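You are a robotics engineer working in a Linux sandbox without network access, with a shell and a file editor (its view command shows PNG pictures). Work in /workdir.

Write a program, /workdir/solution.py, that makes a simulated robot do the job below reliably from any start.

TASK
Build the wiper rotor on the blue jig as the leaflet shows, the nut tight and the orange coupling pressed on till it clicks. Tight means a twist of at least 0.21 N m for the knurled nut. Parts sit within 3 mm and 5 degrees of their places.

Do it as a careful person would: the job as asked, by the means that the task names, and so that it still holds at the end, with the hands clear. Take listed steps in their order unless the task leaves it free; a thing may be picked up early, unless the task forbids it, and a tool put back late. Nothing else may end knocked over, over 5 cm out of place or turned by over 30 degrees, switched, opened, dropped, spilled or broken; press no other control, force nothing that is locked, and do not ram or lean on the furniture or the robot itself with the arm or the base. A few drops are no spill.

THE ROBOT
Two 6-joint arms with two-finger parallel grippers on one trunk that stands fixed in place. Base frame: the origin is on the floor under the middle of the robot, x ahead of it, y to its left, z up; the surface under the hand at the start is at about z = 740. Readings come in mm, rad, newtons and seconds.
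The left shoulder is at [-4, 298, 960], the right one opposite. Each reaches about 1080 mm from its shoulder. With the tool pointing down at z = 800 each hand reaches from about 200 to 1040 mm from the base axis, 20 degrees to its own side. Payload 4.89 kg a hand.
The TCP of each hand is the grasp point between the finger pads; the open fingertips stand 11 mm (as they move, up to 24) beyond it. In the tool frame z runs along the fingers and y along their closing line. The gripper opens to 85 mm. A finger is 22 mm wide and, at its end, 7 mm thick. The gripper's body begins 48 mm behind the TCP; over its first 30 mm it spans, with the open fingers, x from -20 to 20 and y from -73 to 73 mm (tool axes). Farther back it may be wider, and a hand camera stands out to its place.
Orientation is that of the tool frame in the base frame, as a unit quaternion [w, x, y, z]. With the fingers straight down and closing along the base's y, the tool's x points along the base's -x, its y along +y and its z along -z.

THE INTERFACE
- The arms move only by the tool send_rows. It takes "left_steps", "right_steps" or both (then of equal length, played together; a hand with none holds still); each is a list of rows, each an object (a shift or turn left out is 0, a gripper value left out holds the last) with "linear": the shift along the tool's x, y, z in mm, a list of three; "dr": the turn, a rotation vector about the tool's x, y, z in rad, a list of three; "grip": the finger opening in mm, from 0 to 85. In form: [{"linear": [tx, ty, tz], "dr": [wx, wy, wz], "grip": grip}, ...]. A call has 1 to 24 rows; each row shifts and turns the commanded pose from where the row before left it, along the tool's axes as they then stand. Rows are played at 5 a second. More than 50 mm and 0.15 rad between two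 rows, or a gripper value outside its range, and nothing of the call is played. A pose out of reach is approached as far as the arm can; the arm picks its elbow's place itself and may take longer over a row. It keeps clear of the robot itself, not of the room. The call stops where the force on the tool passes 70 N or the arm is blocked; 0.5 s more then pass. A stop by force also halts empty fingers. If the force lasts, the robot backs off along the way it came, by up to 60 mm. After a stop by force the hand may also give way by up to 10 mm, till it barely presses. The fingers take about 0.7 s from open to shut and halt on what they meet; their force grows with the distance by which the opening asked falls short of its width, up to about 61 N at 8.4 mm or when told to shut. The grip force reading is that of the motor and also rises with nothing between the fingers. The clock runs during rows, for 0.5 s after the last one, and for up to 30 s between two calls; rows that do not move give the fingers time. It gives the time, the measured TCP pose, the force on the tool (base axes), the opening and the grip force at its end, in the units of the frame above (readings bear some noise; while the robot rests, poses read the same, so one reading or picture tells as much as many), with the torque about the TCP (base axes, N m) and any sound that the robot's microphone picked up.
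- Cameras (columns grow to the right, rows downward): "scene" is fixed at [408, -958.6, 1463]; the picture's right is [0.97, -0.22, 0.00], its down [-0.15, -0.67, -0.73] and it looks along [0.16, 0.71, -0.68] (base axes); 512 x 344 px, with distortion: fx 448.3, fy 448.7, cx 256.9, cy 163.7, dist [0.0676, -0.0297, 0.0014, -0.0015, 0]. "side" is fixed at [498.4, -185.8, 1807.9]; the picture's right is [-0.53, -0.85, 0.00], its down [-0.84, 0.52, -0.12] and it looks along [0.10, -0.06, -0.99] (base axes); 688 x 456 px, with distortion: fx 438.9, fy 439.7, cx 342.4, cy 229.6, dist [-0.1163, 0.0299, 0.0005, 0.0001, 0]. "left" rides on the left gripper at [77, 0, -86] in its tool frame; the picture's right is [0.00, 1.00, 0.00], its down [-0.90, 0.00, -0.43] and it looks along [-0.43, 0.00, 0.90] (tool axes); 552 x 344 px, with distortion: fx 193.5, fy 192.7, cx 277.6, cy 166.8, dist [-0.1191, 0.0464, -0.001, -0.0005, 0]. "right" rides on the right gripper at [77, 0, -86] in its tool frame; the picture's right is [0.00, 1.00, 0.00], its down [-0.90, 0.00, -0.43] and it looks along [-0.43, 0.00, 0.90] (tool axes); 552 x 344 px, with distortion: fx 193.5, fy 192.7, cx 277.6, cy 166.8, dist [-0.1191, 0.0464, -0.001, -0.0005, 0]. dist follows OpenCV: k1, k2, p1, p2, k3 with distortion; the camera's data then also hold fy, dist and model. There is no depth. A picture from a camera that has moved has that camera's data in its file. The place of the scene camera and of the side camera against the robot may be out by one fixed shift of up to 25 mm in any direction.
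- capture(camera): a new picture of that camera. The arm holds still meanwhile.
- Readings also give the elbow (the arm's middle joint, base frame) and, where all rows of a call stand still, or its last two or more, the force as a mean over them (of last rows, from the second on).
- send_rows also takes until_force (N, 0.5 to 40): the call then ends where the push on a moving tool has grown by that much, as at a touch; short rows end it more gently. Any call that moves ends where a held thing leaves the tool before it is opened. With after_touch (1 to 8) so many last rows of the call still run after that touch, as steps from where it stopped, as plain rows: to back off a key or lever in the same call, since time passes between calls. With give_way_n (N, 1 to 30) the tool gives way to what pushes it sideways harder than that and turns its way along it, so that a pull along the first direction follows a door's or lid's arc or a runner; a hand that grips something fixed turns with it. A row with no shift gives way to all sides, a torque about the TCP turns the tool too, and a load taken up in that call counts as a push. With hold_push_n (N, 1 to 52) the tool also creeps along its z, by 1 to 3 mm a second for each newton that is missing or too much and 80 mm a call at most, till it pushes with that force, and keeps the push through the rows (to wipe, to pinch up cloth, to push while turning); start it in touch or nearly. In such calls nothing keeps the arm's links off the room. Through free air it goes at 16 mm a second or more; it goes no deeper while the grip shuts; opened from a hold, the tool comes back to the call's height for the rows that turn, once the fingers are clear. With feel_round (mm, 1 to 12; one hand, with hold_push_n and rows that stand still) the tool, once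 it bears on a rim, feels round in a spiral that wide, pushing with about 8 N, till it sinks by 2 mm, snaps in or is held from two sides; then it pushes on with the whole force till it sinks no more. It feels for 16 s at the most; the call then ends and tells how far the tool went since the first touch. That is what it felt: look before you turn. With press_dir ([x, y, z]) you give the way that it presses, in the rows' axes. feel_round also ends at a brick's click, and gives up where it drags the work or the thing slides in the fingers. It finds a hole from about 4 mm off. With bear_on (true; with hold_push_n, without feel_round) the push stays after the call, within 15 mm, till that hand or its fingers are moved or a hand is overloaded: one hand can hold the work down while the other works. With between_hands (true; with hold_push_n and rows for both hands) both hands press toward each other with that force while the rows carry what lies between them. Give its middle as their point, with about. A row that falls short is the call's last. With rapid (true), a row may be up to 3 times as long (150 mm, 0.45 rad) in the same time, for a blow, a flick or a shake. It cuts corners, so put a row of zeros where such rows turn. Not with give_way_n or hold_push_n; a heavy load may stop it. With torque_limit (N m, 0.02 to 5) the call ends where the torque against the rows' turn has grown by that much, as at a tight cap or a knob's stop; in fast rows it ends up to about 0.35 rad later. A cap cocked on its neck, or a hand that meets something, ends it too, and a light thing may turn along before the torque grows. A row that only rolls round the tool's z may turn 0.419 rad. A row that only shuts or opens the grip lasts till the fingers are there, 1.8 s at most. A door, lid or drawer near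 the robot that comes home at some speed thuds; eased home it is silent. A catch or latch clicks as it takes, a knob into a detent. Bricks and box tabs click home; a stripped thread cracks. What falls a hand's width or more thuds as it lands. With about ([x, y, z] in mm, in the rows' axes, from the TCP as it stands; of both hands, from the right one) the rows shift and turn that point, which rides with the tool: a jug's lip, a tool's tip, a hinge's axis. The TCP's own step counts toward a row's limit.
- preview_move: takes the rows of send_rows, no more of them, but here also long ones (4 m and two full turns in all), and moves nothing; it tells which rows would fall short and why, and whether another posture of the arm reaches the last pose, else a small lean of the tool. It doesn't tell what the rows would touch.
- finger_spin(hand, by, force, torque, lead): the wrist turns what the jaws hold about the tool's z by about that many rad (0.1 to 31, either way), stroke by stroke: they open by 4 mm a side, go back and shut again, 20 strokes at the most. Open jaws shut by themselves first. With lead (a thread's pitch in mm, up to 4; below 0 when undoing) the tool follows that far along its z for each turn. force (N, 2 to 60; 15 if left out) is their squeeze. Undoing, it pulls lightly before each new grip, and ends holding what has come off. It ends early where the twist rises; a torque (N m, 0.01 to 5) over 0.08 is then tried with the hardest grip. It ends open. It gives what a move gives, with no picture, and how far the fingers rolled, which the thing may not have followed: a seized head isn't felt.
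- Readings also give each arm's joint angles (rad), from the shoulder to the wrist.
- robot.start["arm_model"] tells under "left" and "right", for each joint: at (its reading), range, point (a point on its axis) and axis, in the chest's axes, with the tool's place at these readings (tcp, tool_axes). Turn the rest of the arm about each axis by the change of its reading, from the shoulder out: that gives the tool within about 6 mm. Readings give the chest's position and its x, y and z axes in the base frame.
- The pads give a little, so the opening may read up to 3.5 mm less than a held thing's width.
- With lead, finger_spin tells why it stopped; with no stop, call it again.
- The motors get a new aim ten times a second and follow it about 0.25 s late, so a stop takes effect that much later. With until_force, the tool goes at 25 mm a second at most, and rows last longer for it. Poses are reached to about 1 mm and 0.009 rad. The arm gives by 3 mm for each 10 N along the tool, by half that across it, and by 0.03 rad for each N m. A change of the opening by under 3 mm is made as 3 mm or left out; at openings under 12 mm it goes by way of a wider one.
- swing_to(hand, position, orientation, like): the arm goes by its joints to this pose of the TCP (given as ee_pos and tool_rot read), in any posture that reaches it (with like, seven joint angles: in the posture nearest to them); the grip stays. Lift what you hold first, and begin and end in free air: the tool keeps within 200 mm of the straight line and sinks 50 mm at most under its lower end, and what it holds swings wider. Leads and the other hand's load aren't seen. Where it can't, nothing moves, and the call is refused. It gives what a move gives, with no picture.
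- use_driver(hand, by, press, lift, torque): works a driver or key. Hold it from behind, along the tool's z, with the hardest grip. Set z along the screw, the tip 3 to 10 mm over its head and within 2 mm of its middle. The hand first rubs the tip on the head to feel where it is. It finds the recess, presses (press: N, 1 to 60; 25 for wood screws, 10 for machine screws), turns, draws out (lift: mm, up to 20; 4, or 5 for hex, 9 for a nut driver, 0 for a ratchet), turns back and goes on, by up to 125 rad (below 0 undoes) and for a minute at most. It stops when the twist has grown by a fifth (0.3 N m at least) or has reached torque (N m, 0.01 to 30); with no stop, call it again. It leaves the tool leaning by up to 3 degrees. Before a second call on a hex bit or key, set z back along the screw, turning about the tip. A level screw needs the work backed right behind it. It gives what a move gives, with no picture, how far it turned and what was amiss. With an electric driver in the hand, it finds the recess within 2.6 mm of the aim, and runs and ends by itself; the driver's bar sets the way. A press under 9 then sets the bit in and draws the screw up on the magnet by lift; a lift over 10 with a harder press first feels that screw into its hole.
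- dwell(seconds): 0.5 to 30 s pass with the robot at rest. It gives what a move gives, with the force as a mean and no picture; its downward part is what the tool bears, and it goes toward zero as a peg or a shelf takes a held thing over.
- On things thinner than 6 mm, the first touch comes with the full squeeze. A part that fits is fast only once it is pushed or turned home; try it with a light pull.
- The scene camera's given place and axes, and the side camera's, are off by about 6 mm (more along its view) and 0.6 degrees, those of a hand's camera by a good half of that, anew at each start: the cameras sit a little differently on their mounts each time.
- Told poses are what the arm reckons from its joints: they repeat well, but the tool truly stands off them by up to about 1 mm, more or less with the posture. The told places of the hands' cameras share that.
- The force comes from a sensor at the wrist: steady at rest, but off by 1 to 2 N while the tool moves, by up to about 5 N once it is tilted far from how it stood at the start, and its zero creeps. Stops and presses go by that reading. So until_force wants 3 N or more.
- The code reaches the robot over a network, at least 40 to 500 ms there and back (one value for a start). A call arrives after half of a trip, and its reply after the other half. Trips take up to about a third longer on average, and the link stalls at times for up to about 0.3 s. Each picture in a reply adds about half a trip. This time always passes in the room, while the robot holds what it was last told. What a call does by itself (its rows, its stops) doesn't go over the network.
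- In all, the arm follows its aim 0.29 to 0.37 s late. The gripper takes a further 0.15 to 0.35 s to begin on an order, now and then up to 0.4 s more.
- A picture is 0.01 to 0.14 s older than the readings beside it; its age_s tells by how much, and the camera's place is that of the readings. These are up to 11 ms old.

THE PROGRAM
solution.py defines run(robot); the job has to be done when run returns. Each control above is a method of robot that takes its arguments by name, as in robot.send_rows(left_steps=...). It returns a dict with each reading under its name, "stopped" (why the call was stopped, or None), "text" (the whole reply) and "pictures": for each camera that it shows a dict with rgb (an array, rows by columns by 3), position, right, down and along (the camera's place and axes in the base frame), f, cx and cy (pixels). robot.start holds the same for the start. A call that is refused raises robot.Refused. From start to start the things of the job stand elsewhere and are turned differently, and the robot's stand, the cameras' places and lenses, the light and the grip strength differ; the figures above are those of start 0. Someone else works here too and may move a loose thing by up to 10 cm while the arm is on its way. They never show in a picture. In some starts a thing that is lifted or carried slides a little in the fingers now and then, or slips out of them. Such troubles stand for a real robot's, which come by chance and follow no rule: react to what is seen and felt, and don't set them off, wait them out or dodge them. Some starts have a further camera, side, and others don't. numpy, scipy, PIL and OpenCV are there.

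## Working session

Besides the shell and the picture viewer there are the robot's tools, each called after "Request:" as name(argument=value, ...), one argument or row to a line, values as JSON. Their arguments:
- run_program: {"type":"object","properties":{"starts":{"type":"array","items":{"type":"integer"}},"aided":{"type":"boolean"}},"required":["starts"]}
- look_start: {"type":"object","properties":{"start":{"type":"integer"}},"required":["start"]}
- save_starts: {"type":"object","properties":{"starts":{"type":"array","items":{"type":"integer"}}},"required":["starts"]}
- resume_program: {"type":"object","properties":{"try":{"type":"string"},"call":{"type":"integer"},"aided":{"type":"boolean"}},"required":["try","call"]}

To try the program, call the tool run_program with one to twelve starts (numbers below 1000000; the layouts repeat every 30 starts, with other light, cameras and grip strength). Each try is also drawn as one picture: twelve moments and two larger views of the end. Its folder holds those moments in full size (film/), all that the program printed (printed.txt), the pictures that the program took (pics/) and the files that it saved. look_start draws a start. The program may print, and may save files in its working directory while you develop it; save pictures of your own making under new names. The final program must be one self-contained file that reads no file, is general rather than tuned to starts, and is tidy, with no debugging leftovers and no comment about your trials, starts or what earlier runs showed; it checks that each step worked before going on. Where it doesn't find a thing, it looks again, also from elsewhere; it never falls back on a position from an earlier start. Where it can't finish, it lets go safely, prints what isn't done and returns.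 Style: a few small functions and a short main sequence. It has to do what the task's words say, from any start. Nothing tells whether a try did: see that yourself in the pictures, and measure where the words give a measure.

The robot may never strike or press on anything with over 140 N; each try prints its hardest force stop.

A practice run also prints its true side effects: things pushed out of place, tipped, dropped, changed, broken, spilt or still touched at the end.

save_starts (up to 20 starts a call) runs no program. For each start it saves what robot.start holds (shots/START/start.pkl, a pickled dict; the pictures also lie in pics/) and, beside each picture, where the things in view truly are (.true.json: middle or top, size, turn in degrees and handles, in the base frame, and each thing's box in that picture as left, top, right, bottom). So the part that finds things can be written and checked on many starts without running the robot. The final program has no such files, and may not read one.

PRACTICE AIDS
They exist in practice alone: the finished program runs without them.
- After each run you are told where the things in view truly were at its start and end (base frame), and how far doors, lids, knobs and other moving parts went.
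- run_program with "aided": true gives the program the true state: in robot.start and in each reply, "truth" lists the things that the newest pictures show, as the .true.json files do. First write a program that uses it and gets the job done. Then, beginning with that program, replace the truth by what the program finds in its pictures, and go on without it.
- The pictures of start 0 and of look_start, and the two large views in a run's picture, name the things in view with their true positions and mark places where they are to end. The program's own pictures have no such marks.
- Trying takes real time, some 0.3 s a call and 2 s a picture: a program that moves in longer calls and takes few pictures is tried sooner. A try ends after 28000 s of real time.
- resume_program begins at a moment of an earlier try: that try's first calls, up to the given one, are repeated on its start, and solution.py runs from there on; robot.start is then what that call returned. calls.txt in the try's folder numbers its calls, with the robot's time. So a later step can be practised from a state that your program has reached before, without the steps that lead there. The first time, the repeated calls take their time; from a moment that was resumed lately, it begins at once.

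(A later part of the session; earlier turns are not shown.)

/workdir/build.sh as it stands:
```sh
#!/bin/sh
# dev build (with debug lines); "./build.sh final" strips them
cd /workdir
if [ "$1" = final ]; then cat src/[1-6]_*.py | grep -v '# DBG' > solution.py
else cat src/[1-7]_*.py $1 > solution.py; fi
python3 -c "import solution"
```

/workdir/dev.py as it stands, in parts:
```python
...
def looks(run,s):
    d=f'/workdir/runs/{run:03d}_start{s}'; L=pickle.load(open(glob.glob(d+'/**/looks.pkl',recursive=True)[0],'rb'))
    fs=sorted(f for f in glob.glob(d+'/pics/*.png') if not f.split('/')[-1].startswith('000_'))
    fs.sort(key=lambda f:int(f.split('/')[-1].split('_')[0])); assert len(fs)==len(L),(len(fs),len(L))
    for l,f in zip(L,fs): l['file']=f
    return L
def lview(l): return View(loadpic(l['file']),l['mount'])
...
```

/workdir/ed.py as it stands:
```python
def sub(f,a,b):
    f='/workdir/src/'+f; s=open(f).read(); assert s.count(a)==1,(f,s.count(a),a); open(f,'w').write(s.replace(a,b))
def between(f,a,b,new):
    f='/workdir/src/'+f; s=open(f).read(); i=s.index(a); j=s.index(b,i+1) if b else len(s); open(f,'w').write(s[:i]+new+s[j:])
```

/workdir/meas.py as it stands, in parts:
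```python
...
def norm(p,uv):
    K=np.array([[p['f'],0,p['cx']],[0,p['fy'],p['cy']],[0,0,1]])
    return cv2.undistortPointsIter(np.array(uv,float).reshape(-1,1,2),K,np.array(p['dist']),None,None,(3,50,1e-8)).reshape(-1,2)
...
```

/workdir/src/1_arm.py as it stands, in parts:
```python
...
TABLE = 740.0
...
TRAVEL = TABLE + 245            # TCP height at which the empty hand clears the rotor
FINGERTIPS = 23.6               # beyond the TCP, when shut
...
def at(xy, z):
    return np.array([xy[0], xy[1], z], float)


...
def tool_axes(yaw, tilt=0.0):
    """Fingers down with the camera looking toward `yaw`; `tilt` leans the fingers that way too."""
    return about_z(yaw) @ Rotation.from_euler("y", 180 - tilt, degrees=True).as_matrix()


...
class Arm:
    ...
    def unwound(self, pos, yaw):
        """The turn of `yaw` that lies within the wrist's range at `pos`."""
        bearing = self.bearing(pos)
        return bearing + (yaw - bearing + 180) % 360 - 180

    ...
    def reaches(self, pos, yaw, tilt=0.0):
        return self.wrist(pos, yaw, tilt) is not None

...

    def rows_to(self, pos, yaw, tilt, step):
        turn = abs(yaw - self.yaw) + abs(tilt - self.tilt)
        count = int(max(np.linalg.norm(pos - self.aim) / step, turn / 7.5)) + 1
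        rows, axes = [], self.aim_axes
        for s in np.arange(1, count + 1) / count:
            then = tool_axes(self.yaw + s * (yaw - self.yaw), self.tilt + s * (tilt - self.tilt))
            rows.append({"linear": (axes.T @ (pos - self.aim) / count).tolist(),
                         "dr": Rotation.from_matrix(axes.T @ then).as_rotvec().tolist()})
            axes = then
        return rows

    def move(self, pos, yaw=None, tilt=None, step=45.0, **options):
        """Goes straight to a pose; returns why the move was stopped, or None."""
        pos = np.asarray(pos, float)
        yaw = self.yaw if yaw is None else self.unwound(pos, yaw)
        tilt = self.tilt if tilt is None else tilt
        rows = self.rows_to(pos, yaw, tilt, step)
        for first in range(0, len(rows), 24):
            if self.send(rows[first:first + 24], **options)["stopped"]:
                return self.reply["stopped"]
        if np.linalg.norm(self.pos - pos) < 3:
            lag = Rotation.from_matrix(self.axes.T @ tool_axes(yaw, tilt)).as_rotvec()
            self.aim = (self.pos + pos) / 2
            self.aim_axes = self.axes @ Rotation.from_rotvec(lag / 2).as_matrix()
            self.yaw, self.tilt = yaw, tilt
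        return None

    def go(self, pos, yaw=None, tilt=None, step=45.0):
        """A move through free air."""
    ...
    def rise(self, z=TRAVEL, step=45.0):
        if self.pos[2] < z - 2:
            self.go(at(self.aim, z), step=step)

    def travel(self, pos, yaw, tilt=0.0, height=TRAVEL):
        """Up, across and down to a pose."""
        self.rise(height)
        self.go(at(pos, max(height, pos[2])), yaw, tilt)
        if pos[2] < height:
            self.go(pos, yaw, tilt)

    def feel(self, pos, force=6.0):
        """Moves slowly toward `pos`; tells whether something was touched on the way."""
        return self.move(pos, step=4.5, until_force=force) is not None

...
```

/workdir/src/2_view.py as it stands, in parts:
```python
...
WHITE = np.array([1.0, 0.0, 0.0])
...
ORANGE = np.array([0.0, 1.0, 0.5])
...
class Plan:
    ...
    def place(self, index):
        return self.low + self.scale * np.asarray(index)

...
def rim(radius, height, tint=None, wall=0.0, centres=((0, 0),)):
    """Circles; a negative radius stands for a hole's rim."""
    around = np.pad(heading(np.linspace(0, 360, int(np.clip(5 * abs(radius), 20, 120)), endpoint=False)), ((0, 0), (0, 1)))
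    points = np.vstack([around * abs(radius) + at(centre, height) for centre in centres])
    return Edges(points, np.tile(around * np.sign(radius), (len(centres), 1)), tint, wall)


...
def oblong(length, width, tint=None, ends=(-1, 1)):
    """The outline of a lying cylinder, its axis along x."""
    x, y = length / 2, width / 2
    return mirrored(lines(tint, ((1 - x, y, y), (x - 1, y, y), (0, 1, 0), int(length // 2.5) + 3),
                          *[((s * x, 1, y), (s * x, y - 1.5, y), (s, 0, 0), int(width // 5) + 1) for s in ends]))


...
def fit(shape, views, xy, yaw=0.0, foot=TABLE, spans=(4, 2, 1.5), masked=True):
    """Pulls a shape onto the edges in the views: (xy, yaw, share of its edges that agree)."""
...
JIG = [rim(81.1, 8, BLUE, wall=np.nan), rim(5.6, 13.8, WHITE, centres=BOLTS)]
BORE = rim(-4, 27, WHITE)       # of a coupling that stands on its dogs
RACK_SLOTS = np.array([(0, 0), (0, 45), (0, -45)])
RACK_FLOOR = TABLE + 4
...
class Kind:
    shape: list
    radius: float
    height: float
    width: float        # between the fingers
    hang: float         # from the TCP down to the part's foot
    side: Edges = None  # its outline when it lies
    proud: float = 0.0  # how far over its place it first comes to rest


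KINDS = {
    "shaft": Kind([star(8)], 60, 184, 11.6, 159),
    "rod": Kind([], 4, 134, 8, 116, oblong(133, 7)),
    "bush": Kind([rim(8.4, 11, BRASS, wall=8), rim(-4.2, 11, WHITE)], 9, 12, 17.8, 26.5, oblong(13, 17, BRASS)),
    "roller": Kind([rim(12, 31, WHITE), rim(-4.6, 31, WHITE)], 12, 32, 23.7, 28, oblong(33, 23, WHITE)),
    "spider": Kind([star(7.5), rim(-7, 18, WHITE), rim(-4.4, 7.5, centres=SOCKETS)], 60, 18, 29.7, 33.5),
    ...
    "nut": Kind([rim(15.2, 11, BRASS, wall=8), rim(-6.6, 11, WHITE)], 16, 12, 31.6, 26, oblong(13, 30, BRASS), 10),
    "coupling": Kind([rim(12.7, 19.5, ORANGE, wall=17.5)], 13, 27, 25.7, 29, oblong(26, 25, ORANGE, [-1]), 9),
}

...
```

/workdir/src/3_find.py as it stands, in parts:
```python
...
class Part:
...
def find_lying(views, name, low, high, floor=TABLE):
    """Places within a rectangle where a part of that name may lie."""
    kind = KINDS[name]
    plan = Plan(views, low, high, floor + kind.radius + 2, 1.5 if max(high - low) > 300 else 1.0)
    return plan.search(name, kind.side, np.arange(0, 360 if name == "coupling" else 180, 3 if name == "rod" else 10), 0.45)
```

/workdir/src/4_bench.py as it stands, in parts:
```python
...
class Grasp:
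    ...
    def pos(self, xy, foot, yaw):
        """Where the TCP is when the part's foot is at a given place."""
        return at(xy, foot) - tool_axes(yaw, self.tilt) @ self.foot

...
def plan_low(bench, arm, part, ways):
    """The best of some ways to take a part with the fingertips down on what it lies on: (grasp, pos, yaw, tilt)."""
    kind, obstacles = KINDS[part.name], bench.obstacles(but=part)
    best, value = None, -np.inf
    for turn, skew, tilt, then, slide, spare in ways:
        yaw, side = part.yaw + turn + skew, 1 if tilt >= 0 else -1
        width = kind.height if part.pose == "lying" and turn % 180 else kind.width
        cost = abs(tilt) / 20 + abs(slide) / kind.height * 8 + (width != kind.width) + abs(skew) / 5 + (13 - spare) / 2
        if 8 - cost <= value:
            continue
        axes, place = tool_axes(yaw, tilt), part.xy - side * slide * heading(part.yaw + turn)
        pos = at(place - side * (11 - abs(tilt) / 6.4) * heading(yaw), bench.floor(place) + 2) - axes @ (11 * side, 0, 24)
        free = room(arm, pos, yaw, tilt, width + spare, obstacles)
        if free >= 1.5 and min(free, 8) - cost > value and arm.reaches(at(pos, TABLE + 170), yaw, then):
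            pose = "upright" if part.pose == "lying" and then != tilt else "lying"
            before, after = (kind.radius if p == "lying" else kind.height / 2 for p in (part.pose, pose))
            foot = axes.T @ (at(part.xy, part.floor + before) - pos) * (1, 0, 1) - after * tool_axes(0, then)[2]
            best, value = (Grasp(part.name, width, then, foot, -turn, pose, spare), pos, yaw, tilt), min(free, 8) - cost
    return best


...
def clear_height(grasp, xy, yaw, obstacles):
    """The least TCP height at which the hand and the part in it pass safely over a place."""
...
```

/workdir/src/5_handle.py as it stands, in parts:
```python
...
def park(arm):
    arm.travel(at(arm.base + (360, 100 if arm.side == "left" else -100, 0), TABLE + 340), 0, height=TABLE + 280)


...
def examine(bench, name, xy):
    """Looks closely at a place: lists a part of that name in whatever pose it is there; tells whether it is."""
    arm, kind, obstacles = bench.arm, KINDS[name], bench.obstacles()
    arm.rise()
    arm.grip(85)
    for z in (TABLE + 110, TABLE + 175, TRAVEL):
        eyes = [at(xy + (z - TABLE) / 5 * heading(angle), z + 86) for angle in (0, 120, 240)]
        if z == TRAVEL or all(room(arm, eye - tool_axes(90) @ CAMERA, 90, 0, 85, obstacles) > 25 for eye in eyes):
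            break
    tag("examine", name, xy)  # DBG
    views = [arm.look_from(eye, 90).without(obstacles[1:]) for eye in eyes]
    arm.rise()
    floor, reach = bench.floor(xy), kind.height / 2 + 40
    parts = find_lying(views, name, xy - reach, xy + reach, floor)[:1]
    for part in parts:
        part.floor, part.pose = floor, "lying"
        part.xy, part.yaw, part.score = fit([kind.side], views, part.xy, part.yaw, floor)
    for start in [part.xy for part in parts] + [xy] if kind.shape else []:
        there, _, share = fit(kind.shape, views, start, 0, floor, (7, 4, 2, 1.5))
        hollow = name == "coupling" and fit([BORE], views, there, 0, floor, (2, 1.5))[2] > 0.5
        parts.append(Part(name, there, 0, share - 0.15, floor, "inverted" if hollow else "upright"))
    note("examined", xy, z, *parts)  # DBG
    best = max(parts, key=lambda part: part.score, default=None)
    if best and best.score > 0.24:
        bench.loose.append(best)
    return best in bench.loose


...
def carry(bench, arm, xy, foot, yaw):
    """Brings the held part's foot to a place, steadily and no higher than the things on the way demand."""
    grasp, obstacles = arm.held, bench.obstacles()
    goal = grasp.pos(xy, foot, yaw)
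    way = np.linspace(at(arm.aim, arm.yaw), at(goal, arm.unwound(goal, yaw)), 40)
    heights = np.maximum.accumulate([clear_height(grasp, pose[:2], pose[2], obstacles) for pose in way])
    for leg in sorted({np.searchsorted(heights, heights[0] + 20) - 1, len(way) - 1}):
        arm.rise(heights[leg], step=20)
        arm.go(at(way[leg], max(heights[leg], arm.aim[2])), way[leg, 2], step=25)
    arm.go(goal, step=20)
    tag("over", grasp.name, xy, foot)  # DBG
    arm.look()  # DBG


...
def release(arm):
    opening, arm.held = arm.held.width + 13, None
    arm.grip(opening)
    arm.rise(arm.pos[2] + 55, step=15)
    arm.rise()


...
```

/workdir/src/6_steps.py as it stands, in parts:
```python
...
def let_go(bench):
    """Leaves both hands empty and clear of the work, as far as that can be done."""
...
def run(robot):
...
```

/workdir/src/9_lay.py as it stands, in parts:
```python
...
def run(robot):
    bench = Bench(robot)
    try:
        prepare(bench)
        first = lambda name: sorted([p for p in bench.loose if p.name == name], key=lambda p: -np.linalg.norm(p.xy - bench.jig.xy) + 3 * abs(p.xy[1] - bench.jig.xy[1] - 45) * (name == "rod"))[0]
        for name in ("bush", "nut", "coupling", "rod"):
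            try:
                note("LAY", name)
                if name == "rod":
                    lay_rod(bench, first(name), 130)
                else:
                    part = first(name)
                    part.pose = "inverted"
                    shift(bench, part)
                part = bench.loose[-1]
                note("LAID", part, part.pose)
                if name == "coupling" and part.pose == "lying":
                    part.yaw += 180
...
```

```bash
cd /workdir
cat > t34.py <<'E'
from dev import *
for s in (9,3,18):
    L=looks(21,s); groups=[]
    for l in L:
        if l['tag'] and l['tag'][0]=='examine' and l['tag'][1]=='coupling':
            if not groups or len(groups[-1])==3: groups.append([])
            if groups[-1] or abs(l['yaw']-90)<3 or abs(l['yaw']+270)<3: groups[-1].append(l)
    for g in groups:
        if len(g)<3: continue
        V=[lview(l) for l in g]; xy=g[0]['tag'][2]
        k=KINDS['coupling']
        ly=find_lying(V,'coupling',xy-50,xy+50)[:1]
        out=[]
        if ly:
            p=ly[0]; a=fit([k.side],V,p.xy,p.yaw); out.append(('L',round(a[2],2))); xy=p.xy
        for nm,sh in (('U',k.shape),('I',[rim(12.7,27,ORANGE,wall=17.5),rim(-4,27,WHITE)]),('I2',[rim(12.7,27,ORANGE,wall=17.5)]),('B',[rim(-4,27,WHITE)]),('B5',[rim(-5,27,WHITE)])):
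            out.append((nm,round(fit(sh,V,xy,0,TABLE,(7,4,2,1.5))[2],2)))
        print(s,g[0]['call'],out)
E
python3 t34.py
```

```text
9 40 [('L', np.float64(0.39)), ('U', np.float64(0.89)), ('I', np.float64(0.52)), ('I2', np.float64(0.67)), ('B', np.float64(0.38)), ('B5', np.float64(0.61))]
3 40 [('L', np.float64(0.34)), ('U', np.float64(0.81)), ('I', np.float64(0.68)), ('I2', np.float64(0.86)), ('B', np.float64(0.35)), ('B5', np.float64(0.64))]
3 159 [('L', np.float64(0.37)), ('U', np.float64(0.89)), ('I', np.float64(0.66)), ('I2', np.float64(0.79)), ('B', np.float64(0.37)), ('B5', np.float64(0.67))]
3 187 [('L', np.float64(0.55)), ('U', np.float64(0.37)), ('I', np.float64(0.35)), ('I2', np.float64(0.39)), ('B', np.float64(0.37)), ('B5', np.float64(0.44))]
3 215 [('L', np.float64(0.25)), ('U', np.float64(0.36)), ('I', np.float64(0.93)), ('I2', np.float64(0.9)), ('B', np.float64(0.97)), ('B5', np.float64(0.41))]
3 243 [('L', np.float64(0.55)), ('U', np.float64(0.33)), ('I', np.float64(0.33)), ('I2', np.float64(0.42)), ('B', np.float64(0.38)), ('B5', np.float64(0.51))]
3 271 [('L', np.float64(0.36)), ('U', np.float64(0.9)), ('I', np.float64(0.66)), ('I2', np.float64(0.84)), ('B', np.float64(0.32)), ('B5', np.float64(0.6))]
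3 308 [('L', np.float64(0.33)), ('U', np.float64(0.82)), ('I', np.float64(0.64)), ('I2', np.float64(0.78)), ('B', np.float64(0.45)), ('B5', np.float64(0.56))]
18 41 [('L', np.float64(0.34)), ('U', np.float64(0.98)), ('I', np.float64(0.67)), ('I2', np.float64(0.76)), ('B', np.float64(0.48)), ('B5', np.float64(0.65))]
18 88 [('L', np.float64(0.31)), ('U', np.float64(0.95)), ('I', np.float64(0.59)), ('I2', np.float64(0.7)), ('B', np.float64(0.45)), ('B5', np.float64(0.65))]
18 118 [('L', np.float64(0.32)), ('U', np.float64(0.96)), ('I', np.float64(0.62)), ('I2', np.float64(0.74)), ('B', np.float64(0.43)), ('B5', np.float64(0.68))]
```

```bash
cd /workdir; cp -r src src_ctx5; cat > e1.py <<'E'
from ed import *
between('1_arm.py','    def rows_to(','    def move(','''    def rows_to(self, pos, yaw, tilt, step):
        askew = Rotation.from_matrix(tool_axes(self.yaw, self.tilt).T @ self.aim_axes).as_rotvec()
        turn = abs(yaw - self.yaw) + abs(tilt - self.tilt) + np.degrees(np.linalg.norm(askew))
        count = int(max(np.linalg.norm(pos - self.aim) / step, turn / 7.5)) + 1
        rows, axes = [], self.aim_axes
        for s in np.arange(1, count + 1) / count:
            then = tool_axes(self.yaw + s * (yaw - self.yaw), self.tilt + s * (tilt - self.tilt))
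            then = then @ Rotation.from_rotvec(askew * (1 - s)).as_matrix()
            rows.append({"linear": (axes.T @ (pos - self.aim) / count).tolist(),
                         "dr": Rotation.from_matrix(axes.T @ then).as_rotvec().tolist()})
            axes = then
        return rows

    def route(self, pos, yaw, tilt):
        """Poses as (x, y, yaw, tilt) from here to there; where the straight way is out of reach, by a nearer place."""
        here, there = (*self.aim[:2], self.yaw, self.tilt), (*pos[:2], self.unwound(pos, yaw), tilt)
        if all(self.reaches(at(pose, TRAVEL), *pose[2:]) for pose in np.linspace(here, there, 12)[1:-1]):
            return [here, there]
        outward = (self.aim[:2] + pos[:2]) / 2 - self.base[:2]
        inner = self.base[:2] + 480 * outward / np.linalg.norm(outward)
        return [here, (*inner, *here[2:]), (*inner, *there[2:]), there]

''')
sub('1_arm.py','''        self.go(at(pos, max(height, pos[2])), yaw, tilt)
''','''        for pose in self.route(pos, yaw, tilt)[1:]:
            self.go(at(pose, max(height, pos[2])), *pose[2:])
''')
sub('5_handle.py','''    way = np.linspace(at(arm.aim, arm.yaw), at(goal, arm.unwound(goal, yaw)), 40)
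    heights = np.maximum.accumulate([clear_height(grasp, pose[:2], pose[2], obstacles) for pose in way])
    for leg in sorted({np.searchsorted(heights, heights[0] + 20) - 1, len(way) - 1}):
        arm.rise(heights[leg], step=20)
        arm.go(at(way[leg], max(heights[leg], arm.aim[2])), way[leg, 2], step=25)
''','''    poses = arm.route(goal, yaw, grasp.tilt)
    for way in np.linspace(poses[:-1], poses[1:], 40, axis=1):
        heights = np.maximum.accumulate([clear_height(grasp, pose[:2], pose[2], obstacles) for pose in way])
        for leg in sorted({np.searchsorted(heights, heights[0] + 20) - 1, len(way) - 1}):
            arm.rise(heights[leg], step=20)
            arm.go(at(way[leg], max(heights[leg], arm.aim[2])), way[leg, 2], step=25)
''')
sub('4_bench.py','arm.reaches(at(pos, TABLE + 170), yaw, then)','arm.reaches(at(pos, TRAVEL), yaw, then)')
sub('2_view.py','''BORE = rim(-4, 27, WHITE)       # of a coupling that stands on its dogs
''','')
sub('2_view.py','''    proud: float = 0.0  # how far over its place it first comes to rest
''','''    proud: float = 0.0  # how far over its place it first comes to rest
    under: list = None  # its shape when it is inverted
''')
sub('2_view.py','''oblong(26, 25, ORANGE, [-1]), 9),
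''','''oblong(26, 25, ORANGE, [-1]), 9,
                     [rim(12.7, 27, ORANGE, wall=17.5), rim(-4, 27, WHITE)]),
''')
sub('5_handle.py','''    for start in [part.xy for part in parts] + [xy] if kind.shape else []:
        there, _, share = fit(kind.shape, views, start, 0, floor, (7, 4, 2, 1.5))
        hollow = name == "coupling" and fit([BORE], views, there, 0, floor, (2, 1.5))[2] > 0.5
        parts.append(Part(name, there, 0, share - 0.15, floor, "inverted" if hollow else "upright"))
''','''    for start in [part.xy for part in parts] + [xy]:
        for pose, shape in [("upright", kind.shape), ("inverted", kind.under)]:
            if shape:
                there, _, share = fit(shape, views, start, 0, floor, (7, 4, 2, 1.5))
                parts.append(Part(name, there, 0, share - 0.15, floor, pose))
''')
E
python3 e1.py; ./build.sh; cat t33.py; time python3 t33.py | tail -20
```

```text
from dev import *
import sys,time
rng=np.random.default_rng(0); ims=[]; t0=time.time()
for s,name,done in [(11,'roller',9),(9,'roller',9),(0,'roller',13),(6,'roller',9),(9,'bush',5),(6,'bush',5)]:
    b=fakebench(s); b.done=done; b.loose=[]; ob=b.obstacles(); im=np.full((400,400,3),255,np.uint8)
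    P=lambda xy:tuple(int(c) for c in (200-(xy-b.jig.xy)[::-1]*1.0))
    for x,y,r,t in ob: cv2.circle(im,P(np.array([x,y])),int(r),(200,200,200),1)
    n={'jig':[0,0],'off':[0,0]}
    for i in range(400):
        xy=b.jig.xy+(rng.uniform(25,78) if i%2 else rng.uniform(90,190))*heading(rng.uniform(0,360)); p=Part(name,xy,rng.uniform(0,180),floor=b.floor(xy),pose='lying')
        k=KINDS[name]; pts=np.array([at(q,p.floor) for q in p.around(grid(np.linspace(-1,1,5)*k.height/2,np.linspace(-1,1,5)*k.radius*.95))])
        if gap(pts+0.5*UP,ob)<0.1: continue
        w=plan_righting(b,b.arm,p) or plan_righting(b,b.left,p); key='jig' if i%2 else 'off'; n[key][0]+=bool(w); n[key][1]+=1
        a,c=p.around(np.array([(-5,0),(5,0)])); cv2.line(im,P(a),P(c),(0,0,255) if not w else (0,160,0) if w[0].pose=='upright' else (255,120,0),2)
    print(s,name,done,n,round(time.time()-t0)); ims.append(im)
sheet(ims,3)
11 roller 9 {'jig': [39, 40], 'off': [165, 165]} 38
9 roller 9 {'jig': [37, 39], 'off': [139, 139]} 80
0 roller 13 {'jig': [48, 49], 'off': [160, 160]} 119
6 roller 9 {'jig': [35, 48], 'off': [135, 140]} 157
9 bush 5 {'jig': [95, 98], 'off': [177, 178]} 233
6 bush 5 {'jig': [65, 90], 'off': [162, 178]} 310
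real	5m10.384s
user	4m52.627s
sys	0m5.175s
```

```bash
cd /workdir; sed -i 's/for name in ("bush", "nut", "coupling", "rod"):/for name in ("rod", "rod"):/; s/lay_rod(bench, first(name), 130)/lay_rod(bench, first(name), 130 if _LOG.setdefault("n", []).append(1) or len(_LOG["n"]) == 1 else -100)/' src/9_lay.py; ./build.sh src/9_lay.py
```

```text
(no output)
```

Request:
run_program(
  starts=[9,18,26],
  aided=true,
)

```text
start 9: the program ran to its end; ended at 335 s after 168 calls; force stops 0; side effects: none; picture: runs/022_start9/film.png
truly, at the start (base frame, mm): rotor shaft middle [567.0, -50.0, 832.0], turned 124.0 degrees; guide rod middle [815.0, -155.0, 811.0], turned -90.0 degrees; thrust bush middle [767.0, -198.0, 746.0], turned 120.0 degrees; wiper roller middle [742.0, -348.0, 756.0], turned 11.0 degrees; wiper roller middle [681.0, -364.0, 756.0], turned 109.0 degrees; wiper roller middle [622.0, -351.0, 756.0], turned -63.0 degrees; guide rod middle [815.0, -200.0, 811.0], turned -90.0 degrees; thrust bush middle [650.0, -295.0, 746.0], turned 132.0 degrees; wiper roller middle [754.0, -476.0, 756.0], turned -106.0 degrees; wiper roller middle [847.0, -579.0, 756.0], turned 167.0 degrees; wiper roller middle [731.0, -300.0, 756.0], turned -18.0 degrees; guide rod middle [815.0, -245.0, 811.0], turned -90.0 degrees; thrust bush middle [640.0, -424.0, 746.0], turned 37.0 degrees; wiper roller middle [823.0, -358.0, 756.0], turned 124.0 degrees; wiper roller middle [642.0, -546.0, 756.0], turned 122.0 degrees; wiper roller middle [583.0, -537.0, 756.0], turned 111.0 degrees
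truly, at the end (base frame, mm): rotor shaft middle [567.0, -50.0, 832.0], turned 124.0 degrees; guide rod middle [814.0, -153.0, 811.0], turned 101.0 degrees; thrust bush middle [767.0, -198.0, 746.0], turned 120.0 degrees; wiper roller middle [742.0, -348.0, 756.0], turned 11.0 degrees; wiper roller middle [681.0, -364.0, 756.0], turned 109.0 degrees; wiper roller middle [622.0, -351.0, 756.0], turned -63.0 degrees; guide rod middle [815.0, -200.0, 811.0], turned -90.0 degrees; thrust bush middle [650.0, -295.0, 746.0], turned 132.0 degrees; wiper roller middle [754.0, -476.0, 756.0], turned -106.0 degrees; wiper roller middle [847.0, -579.0, 756.0], turned 167.0 degrees; wiper roller middle [731.0, -300.0, 756.0], turned -18.0 degrees; guide rod middle [815.0, -245.0, 811.0], turned -90.0 degrees; thrust bush middle [640.0, -424.0, 746.0], turned 37.0 degrees; wiper roller middle [823.0, -358.0, 756.0], turned 124.0 degrees; wiper roller middle [642.0, -546.0, 756.0], turned 122.0 degrees; wiper roller middle [583.0, -537.0, 756.0], turned 111.0 degrees

start 18: the program ran to its end; ended at 251 s after 137 calls; force stops 0; side effects: none; picture: runs/022_start18/film.png
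truly, at the start (base frame, mm): rotor shaft middle [645.0, 47.0, 832.0], turned -115.0 degrees; guide rod middle [865.0, -155.0, 811.0], turned -90.0 degrees; thrust bush middle [683.0, -351.0, 746.0], turned 115.0 degrees; wiper roller middle [694.0, -397.0, 756.0], turned -14.0 degrees; wiper roller middle [806.0, -273.0, 756.0], turned -21.0 degrees; wiper roller middle [605.0, -266.0, 756.0], turned -100.0 degrees; guide rod middle [865.0, -200.0, 811.0], turned -90.0 degrees; thrust bush middle [607.0, -166.0, 746.0], turned -62.0 degrees; wiper roller middle [462.0, -449.0, 756.0], turned -50.0 degrees; wiper roller middle [535.0, -345.0, 756.0], turned 163.0 degrees; wiper roller middle [804.0, -328.0, 756.0], turned -117.0 degrees; guide rod middle [865.0, -245.0, 811.0], turned -90.0 degrees; thrust bush middle [665.0, -50.0, 746.0], turned -45.0 degrees; wiper roller middle [721.0, -88.0, 756.0], turned 8.0 degrees; wiper roller middle [567.0, -500.0, 756.0], turned -55.0 degrees; wiper roller middle [867.0, -343.0, 756.0], turned -87.0 degrees
truly, at the end (base frame, mm): rotor shaft middle [645.0, 47.0, 832.0], turned -115.0 degrees; guide rod middle [865.0, -154.0, 811.0], turned -62.0 degrees; thrust bush middle [683.0, -351.0, 746.0], turned 115.0 degrees; wiper roller middle [694.0, -397.0, 756.0], turned -14.0 degrees; wiper roller middle [806.0, -273.0, 756.0], turned -21.0 degrees; wiper roller middle [605.0, -266.0, 756.0], turned -100.0 degrees; guide rod middle [865.0, -200.0, 811.0], turned -90.0 degrees; thrust bush middle [607.0, -166.0, 746.0], turned -62.0 degrees; wiper roller middle [462.0, -449.0, 756.0], turned -50.0 degrees; wiper roller middle [535.0, -345.0, 756.0], turned 163.0 degrees; wiper roller middle [804.0, -328.0, 756.0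], turned -117.0 degrees; guide rod middle [865.0, -245.0, 811.0], turned -90.0 degrees; thrust bush middle [665.0, -50.0, 746.0], turned -45.0 degrees; wiper roller middle [721.0, -88.0, 756.0], turned 8.0 degrees; wiper roller middle [567.0, -500.0, 756.0], turned -55.0 degrees; wiper roller middle [867.0, -343.0, 756.0], turned -87.0 degrees

start 26: the program ran to its end; ended at 520 s after 269 calls; force stops 0; side effects: none; picture: runs/022_start26/film.png
truly, at the start (base frame, mm): rotor shaft middle [671.0, -45.0, 832.0], turned -74.0 degrees; guide rod middle [965.0, -155.0, 811.0], turned -90.0 degrees; thrust bush middle [718.0, -177.0, 746.0], turned -74.0 degrees; wiper roller middle [921.0, -293.0, 756.0], turned 108.0 degrees; wiper roller middle [666.0, -386.0, 756.0], turned -126.0 degrees; wiper roller middle [677.0, -507.0, 756.0], turned 94.0 degrees; guide rod middle [965.0, -200.0, 811.0], turned -90.0 degrees; thrust bush middle [919.0, -201.0, 746.0], turned -48.0 degrees; wiper roller middle [865.0, -618.0, 756.0], turned 110.0 degrees; wiper roller middle [795.0, -347.0, 756.0], turned 157.0 degrees; wiper roller middle [849.0, -319.0, 756.0], turned -139.0 degrees; guide rod middle [965.0, -245.0, 811.0], turned -90.0 degrees; thrust bush middle [664.0, -182.0, 746.0], turned 50.0 degrees; wiper roller middle [639.0, -306.0, 756.0], turned 153.0 degrees; wiper roller middle [972.0, -436.0, 756.0], turned 157.0 degrees; wiper roller middle [867.0, -375.0, 756.0], turned -118.0 degrees
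truly, at the end (base frame, mm): rotor shaft middle [671.0, -45.0, 832.0], turned -74.0 degrees; guide rod middle [966.0, -156.0, 811.0], turned -86.0 degrees; thrust bush middle [718.0, -177.0, 746.0], turned -74.0 degrees; wiper roller middle [921.0, -293.0, 756.0], turned 108.0 degrees; wiper roller middle [666.0, -386.0, 756.0], turned -126.0 degrees; wiper roller middle [677.0, -507.0, 756.0], turned 94.0 degrees; guide rod middle [965.0, -200.0, 811.0], turned -90.0 degrees; thrust bush middle [919.0, -201.0, 746.0], turned -48.0 degrees; wiper roller middle [865.0, -618.0, 756.0], turned 110.0 degrees; wiper roller middle [795.0, -347.0, 756.0], turned 157.0 degrees; wiper roller middle [849.0, -319.0, 756.0], turned -139.0 degrees; guide rod middle [965.0, -245.0, 811.0], turned -90.0 degrees; thrust bush middle [664.0, -182.0, 746.0], turned 50.0 degrees; wiper roller middle [639.0, -306.0, 756.0], turned 153.0 degrees; wiper roller middle [972.0, -436.0, 756.0], turned 157.0 degrees; wiper roller middle [867.0, -375.0, 756.0], turned -118.0 degrees
```

```bash
cd /workdir; for s in 9 18 26; do echo "=== $s"; grep -E "LAY|LAID|FLIPPED|RIGHT|examined.*rod|pick low|put down|LOST|failed|TEXT|STOPPED|gripped|lowered|left the|captive" runs/022_start$s/log.txt | cut -c1-200; done
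```

```text
=== 9
#49 LAY rod
#55 gripped [805.0, -151.5, 863.2] [-0.07, -0.18, 0.13] 7.9 29.9 [0.2, -0.1, 1.9]
#57     TEXT time: 94.0 | left_ee_pos: [419.5, 520.7, 1079.9] | left_tool_rot: [0.0, 0.0, 1.0, 0.0] | left_ft_force: [0.2, -0.4, 0.2] | left_ft_torque: [0.05, 0.04, 0.02] | left_grip_width: 85.2 | lef
#71 examined [724.86, 100.93] 985.0 rod/L [732.4 100.7] yaw 158.8 sc 0.49
#71 LAID rod/L [732.4 100.7] yaw 158.8 sc 0.49 lying
#71 RIGHT rod/L [732.4 100.7] yaw 158.8 sc 0.49 lying
#71 pick low rod/L [732.4 100.7] yaw 158.8 sc 0.49 [732.43, 100.71, 766.0] 158.81 0 0 8
#76 gripped [731.8, 100.8, 764.4] [-0.63, 0.09, -1.6] 7.6 32.0 [-0.3, -0.4, 0.5]
#78 put down rod lying [724.86, 100.93] -45.0 51.44
#83 lowered [725.72, 101.11, 740.1] aim [724.86, 100.93] 736.0
#93 examined [724.86, 100.93] 985.0 rod/L [726.8 101.3] yaw 133.6 sc 0.45
#93 RIGHT rod/L [726.8 101.3] yaw 133.6 sc 0.45 lying
#93 pick low rod/L [726.8 101.3] yaw 133.6 sc 0.45 [699.18, 130.26, 765.44] 133.57 -52 38 8
#100 gripped [699.5, 130.0, 763.7] [0.32, -0.26, -1.74] 7.9 30.9 [0.7, -0.1, 4.3]
#102 put down rod upright [814.99, -153.93] 0.0 13.65
#107 lowered [815.13, -154.23, 743.28] aim [814.99, -153.93] 742.0
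#110 LAY rod
#116 gripped [805.8, -151.6, 863.2] [0.53, -0.28, 0.13] 7.9 32.0 [0.9, 0.3, 2.1]
#130 examined [724.86, 100.93] 985.0 rod/L [723.5 107.6] yaw 109.9 sc 0.45
#130 LAID rod/L [723.5 107.6] yaw 109.9 sc 0.45 lying
#130 RIGHT rod/L [723.5 107.6] yaw 109.9 sc 0.45 lying
#130 pick low rod/L [723.5 107.6] yaw 109.9 sc 0.45 [723.45, 107.59, 766.0] 109.88 0 0 8
#135 gripped [722.5, 108.1, 764.4] [-0.95, 0.51, -1.6] 7.6 31.8 [-0.8, -0.6, 4.6]
#137 put down rod lying [724.86, 100.93] -45.0 51.44
#141 lowered [725.28, 100.85, 739.9] aim [724.86, 100.93] 736.0
#151 examined [724.86, 100.93] 985.0 rod/L [723.  103.4] yaw 133.9 sc 0.40
#151 RIGHT rod/L [723.  103.4] yaw 133.9 sc 0.40 lying
#151 pick low rod/L [723.  103.4] yaw 133.9 sc 0.40 [695.31, 132.28, 765.44] 133.85 -52 38 8
#158 gripped [695.0, 131.9, 763.8] [-0.31, -0.38, -1.64] 7.9 30.4 [1.0, -0.6, 4.2]
#160 put down rod upright [814.99, -153.93] 0.0 13.74
#165 lowered [815.33, -154.03, 743.84] aim [814.99, -153.93] 742.0
=== 18
#50 LAY rod
#56 gripped [854.1, -152.4, 862.9] [-0.27, 0.26, -0.17] 8.0 29.8 [0.8, -2.3, 0.4]
#77 examined [534.47, -80.37] 915.0 rod/L [538.4 -81.7] yaw 150.6 sc 0.46
#77 LAID rod/L [538.4 -81.7] yaw 150.6 sc 0.46 lying
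#77 RIGHT rod/L [538.4 -81.7] yaw 150.6 sc 0.46 lying
#77 pick low rod/L [538.4 -81.7] yaw 150.6 sc 0.46 [569.87, -99.49, 767.68] 150.56 38 -52 8
#82 gripped [569.3, -99.8, 765.5] [-0.57, -0.31, -2.18] 8.0 28.6 [-1.2, 2.0, 3.0]
#84 put down rod upright [864.49, -155.06] 105.0 33.53
#90 lowered [864.73, -154.98, 742.01] aim [864.49, -155.06] 742.0
#93 LAY rod
#102 gripped [854.4, -152.6, 863.0] [-0.37, -0.14, -0.07] 8.0 30.1 [-0.3, -2.7, 0.1]
#122 examined [534.47, -80.37] 915.0 rod/L [532.1 -76.9] yaw 102.4 sc 0.54
#122 LAID rod/L [532.1 -76.9] yaw 102.4 sc 0.54 lying
#122 RIGHT rod/L [532.1 -76.9] yaw 102.4 sc 0.54 lying
#122 pick low rod/L [532.1 -76.9] yaw 102.4 sc 0.54 [539.89, -112.27, 767.68] 102.45 38 -52 8
#127 gripped [539.4, -112.6, 765.8] [-0.49, -0.33, -1.88] 8.0 29.4 [-0.3, 1.2, 3.0]
#129 put down rod upright [864.49, -155.06] 105.0 33.83
#134 lowered [865.54, -155.3, 745.5] aim [864.49, -155.06] 742.0
=== 26
#50 LAY rod
#56 gripped [955.1, -151.5, 863.7] [0.57, 0.15, 0.63] 8.0 33.6 [1.3, -1.0, 1.4]
#58     TEXT time: 103.7 | left_ee_pos: [420.2, 519.9, 1080.6] | left_tool_rot: [0.0, -0.001, 1.0, 0.0] | left_ft_force: [0.3, 0.8, -0.1] | left_ft_torque: [-0.12, 0.06, 0.01] | left_grip_width: 85.3 
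#59     TEXT time: 104.9 | left_ee_pos: [420.3, 519.8, 1080.5] | left_tool_rot: [0.0, 0.0, 1.0, 0.0] | left_ft_force: [0.3, 0.8, 0.0] | left_ft_torque: [-0.12, 0.06, 0.0] | left_grip_width: 85.3 | lef
#60     TEXT time: 106.2 | left_ee_pos: [420.3, 519.9, 1080.5] | left_tool_rot: [0.0, 0.0, 1.0, 0.0] | left_ft_force: [0.4, 0.7, -0.1] | left_ft_torque: [-0.11, 0.07, 0.0] | left_grip_width: 85.3 | le
#61     TEXT time: 107.4 | left_ee_pos: [420.3, 519.8, 1080.6] | left_tool_rot: [0.0, 0.0, 1.0, 0.0] | left_ft_force: [0.4, 0.8, -0.1] | left_ft_torque: [-0.13, 0.07, 0.01] | left_grip_width: 85.3 | l
#62     TEXT time: 108.7 | left_ee_pos: [420.2, 519.9, 1080.6] | left_tool_rot: [0.0, -0.001, 1.0, 0.0] | left_ft_force: [0.0, 0.6, -0.1] | left_ft_torque: [-0.09, 0.01, 0.0] | left_grip_width: 85.3 |
#63     TEXT time: 109.9 | left_ee_pos: [420.2, 519.8, 1080.6] | left_tool_rot: [0.0, 0.0, 1.0, 0.0] | left_ft_force: [0.2, 0.6, 0.1] | left_ft_torque: [-0.1, 0.05, 0.0] | left_grip_width: 85.3 | left
#63 lay failed the hand did not get to its place
#63 put down rod lying [753.87, 80.72] -52.5 10.0
#67 lowered [753.7, 80.5, 765.4] aim [753.87, 80.72] 736.0
#135 examined [730.87, 108.72] 985.0 rod/L [732.8 109.2] yaw 127.3 sc 0.58
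#135 RIGHT rod/L [732.8 109.2] yaw 127.3 sc 0.58 lying
#135 pick low rod/L [732.8 109.2] yaw 127.3 sc 0.58 [710.9, 138.0, 767.68] 307.29 38 -52 8
#141 gripped [711.2, 138.2, 765.8] [0.3, 0.2, -1.88] 8.0 29.7 [1.6, -0.9, 4.9]
#143 put down rod upright [963.85, -154.26] 127.5 28.12
#154 lowered [964.72, -154.42, 747.96] aim [963.85, -154.26] 742.0
#159 captive [True, True]
#162 LAY rod
#171 gripped [954.3, -153.0, 863.5] [0.43, -0.06, 0.43] 8.0 32.0 [1.3, -1.0, 2.2]
#173     TEXT time: 331.6 | left_ee_pos: [420.1, 520.3, 1080.2] | left_tool_rot: [0.0, -0.001, 1.0, 0.0] | left_ft_force: [0.6, 1.0, 0.1] | left_ft_torque: [-0.16, 0.1, -0.01] | left_grip_width: 85.3 
#174     TEXT time: 332.9 | left_ee_pos: [420.1, 520.2, 1080.3] | left_tool_rot: [0.0, 0.0, 1.0, 0.0] | left_ft_force: [0.4, 0.8, 0.2] | left_ft_torque: [-0.12, 0.08, -0.01] | left_grip_width: 85.3 | 
#175     TEXT time: 334.1 | left_ee_pos: [420.1, 520.2, 1080.3] | left_tool_rot: [0.0, 0.0, 1.0, 0.0] | left_ft_force: [0.4, 1.0, 0.1] | left_ft_torque: [-0.16, 0.07, 0.0] | left_grip_width: 85.3 | le
#175 lay failed the hand did not get to its place
#175 put down rod lying [753.87, 80.72] -52.5 10.0
#179 lowered [754.0, 81.3, 766.1] aim [753.87, 80.72] 736.0
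#247 examined [736.87, 102.72] 985.0 rod/L [737.3 105.1] yaw 127.4 sc 0.56
#247 RIGHT rod/L [737.3 105.1] yaw 127.4 sc 0.56 lying
#247 pick low rod/L [737.3 105.1] yaw 127.4 sc 0.56 [715.29, 133.86, 767.68] 307.4 38 -52 8
#253 gripped [715.2, 133.8, 765.7] [-0.09, -0.06, -1.98] 8.0 56.6 [2.1, -1.0, 4.1]
#255 put down rod upright [963.85, -154.26] 127.5 27.53
#266 lowered [963.66, -154.34, 743.47] aim [963.85, -154.26] 742.0
```

```bash
cd /workdir; cat > e2.py <<'E'
from ed import *
between('6_steps.py','def let_go(','def run(','''def let_go(bench):
    """Leaves both hands empty and clear of the work, as far as that can be done."""
    def set_down(arm):
        if arm.held:
            arm.feel(at(arm.pos, TABLE + FINGERTIPS))
            release(arm)
        park(arm)

    for action, subject in [(tidy, bench), (set_down, bench.left), (set_down, bench.arm)]:
        try:
            action(subject)
        except (Trouble, bench.robot.Refused) as why:
            print(f"While clearing up, {why}.")


''')
E
python3 e2.py; ./build.sh
```

```text
(no output)
```

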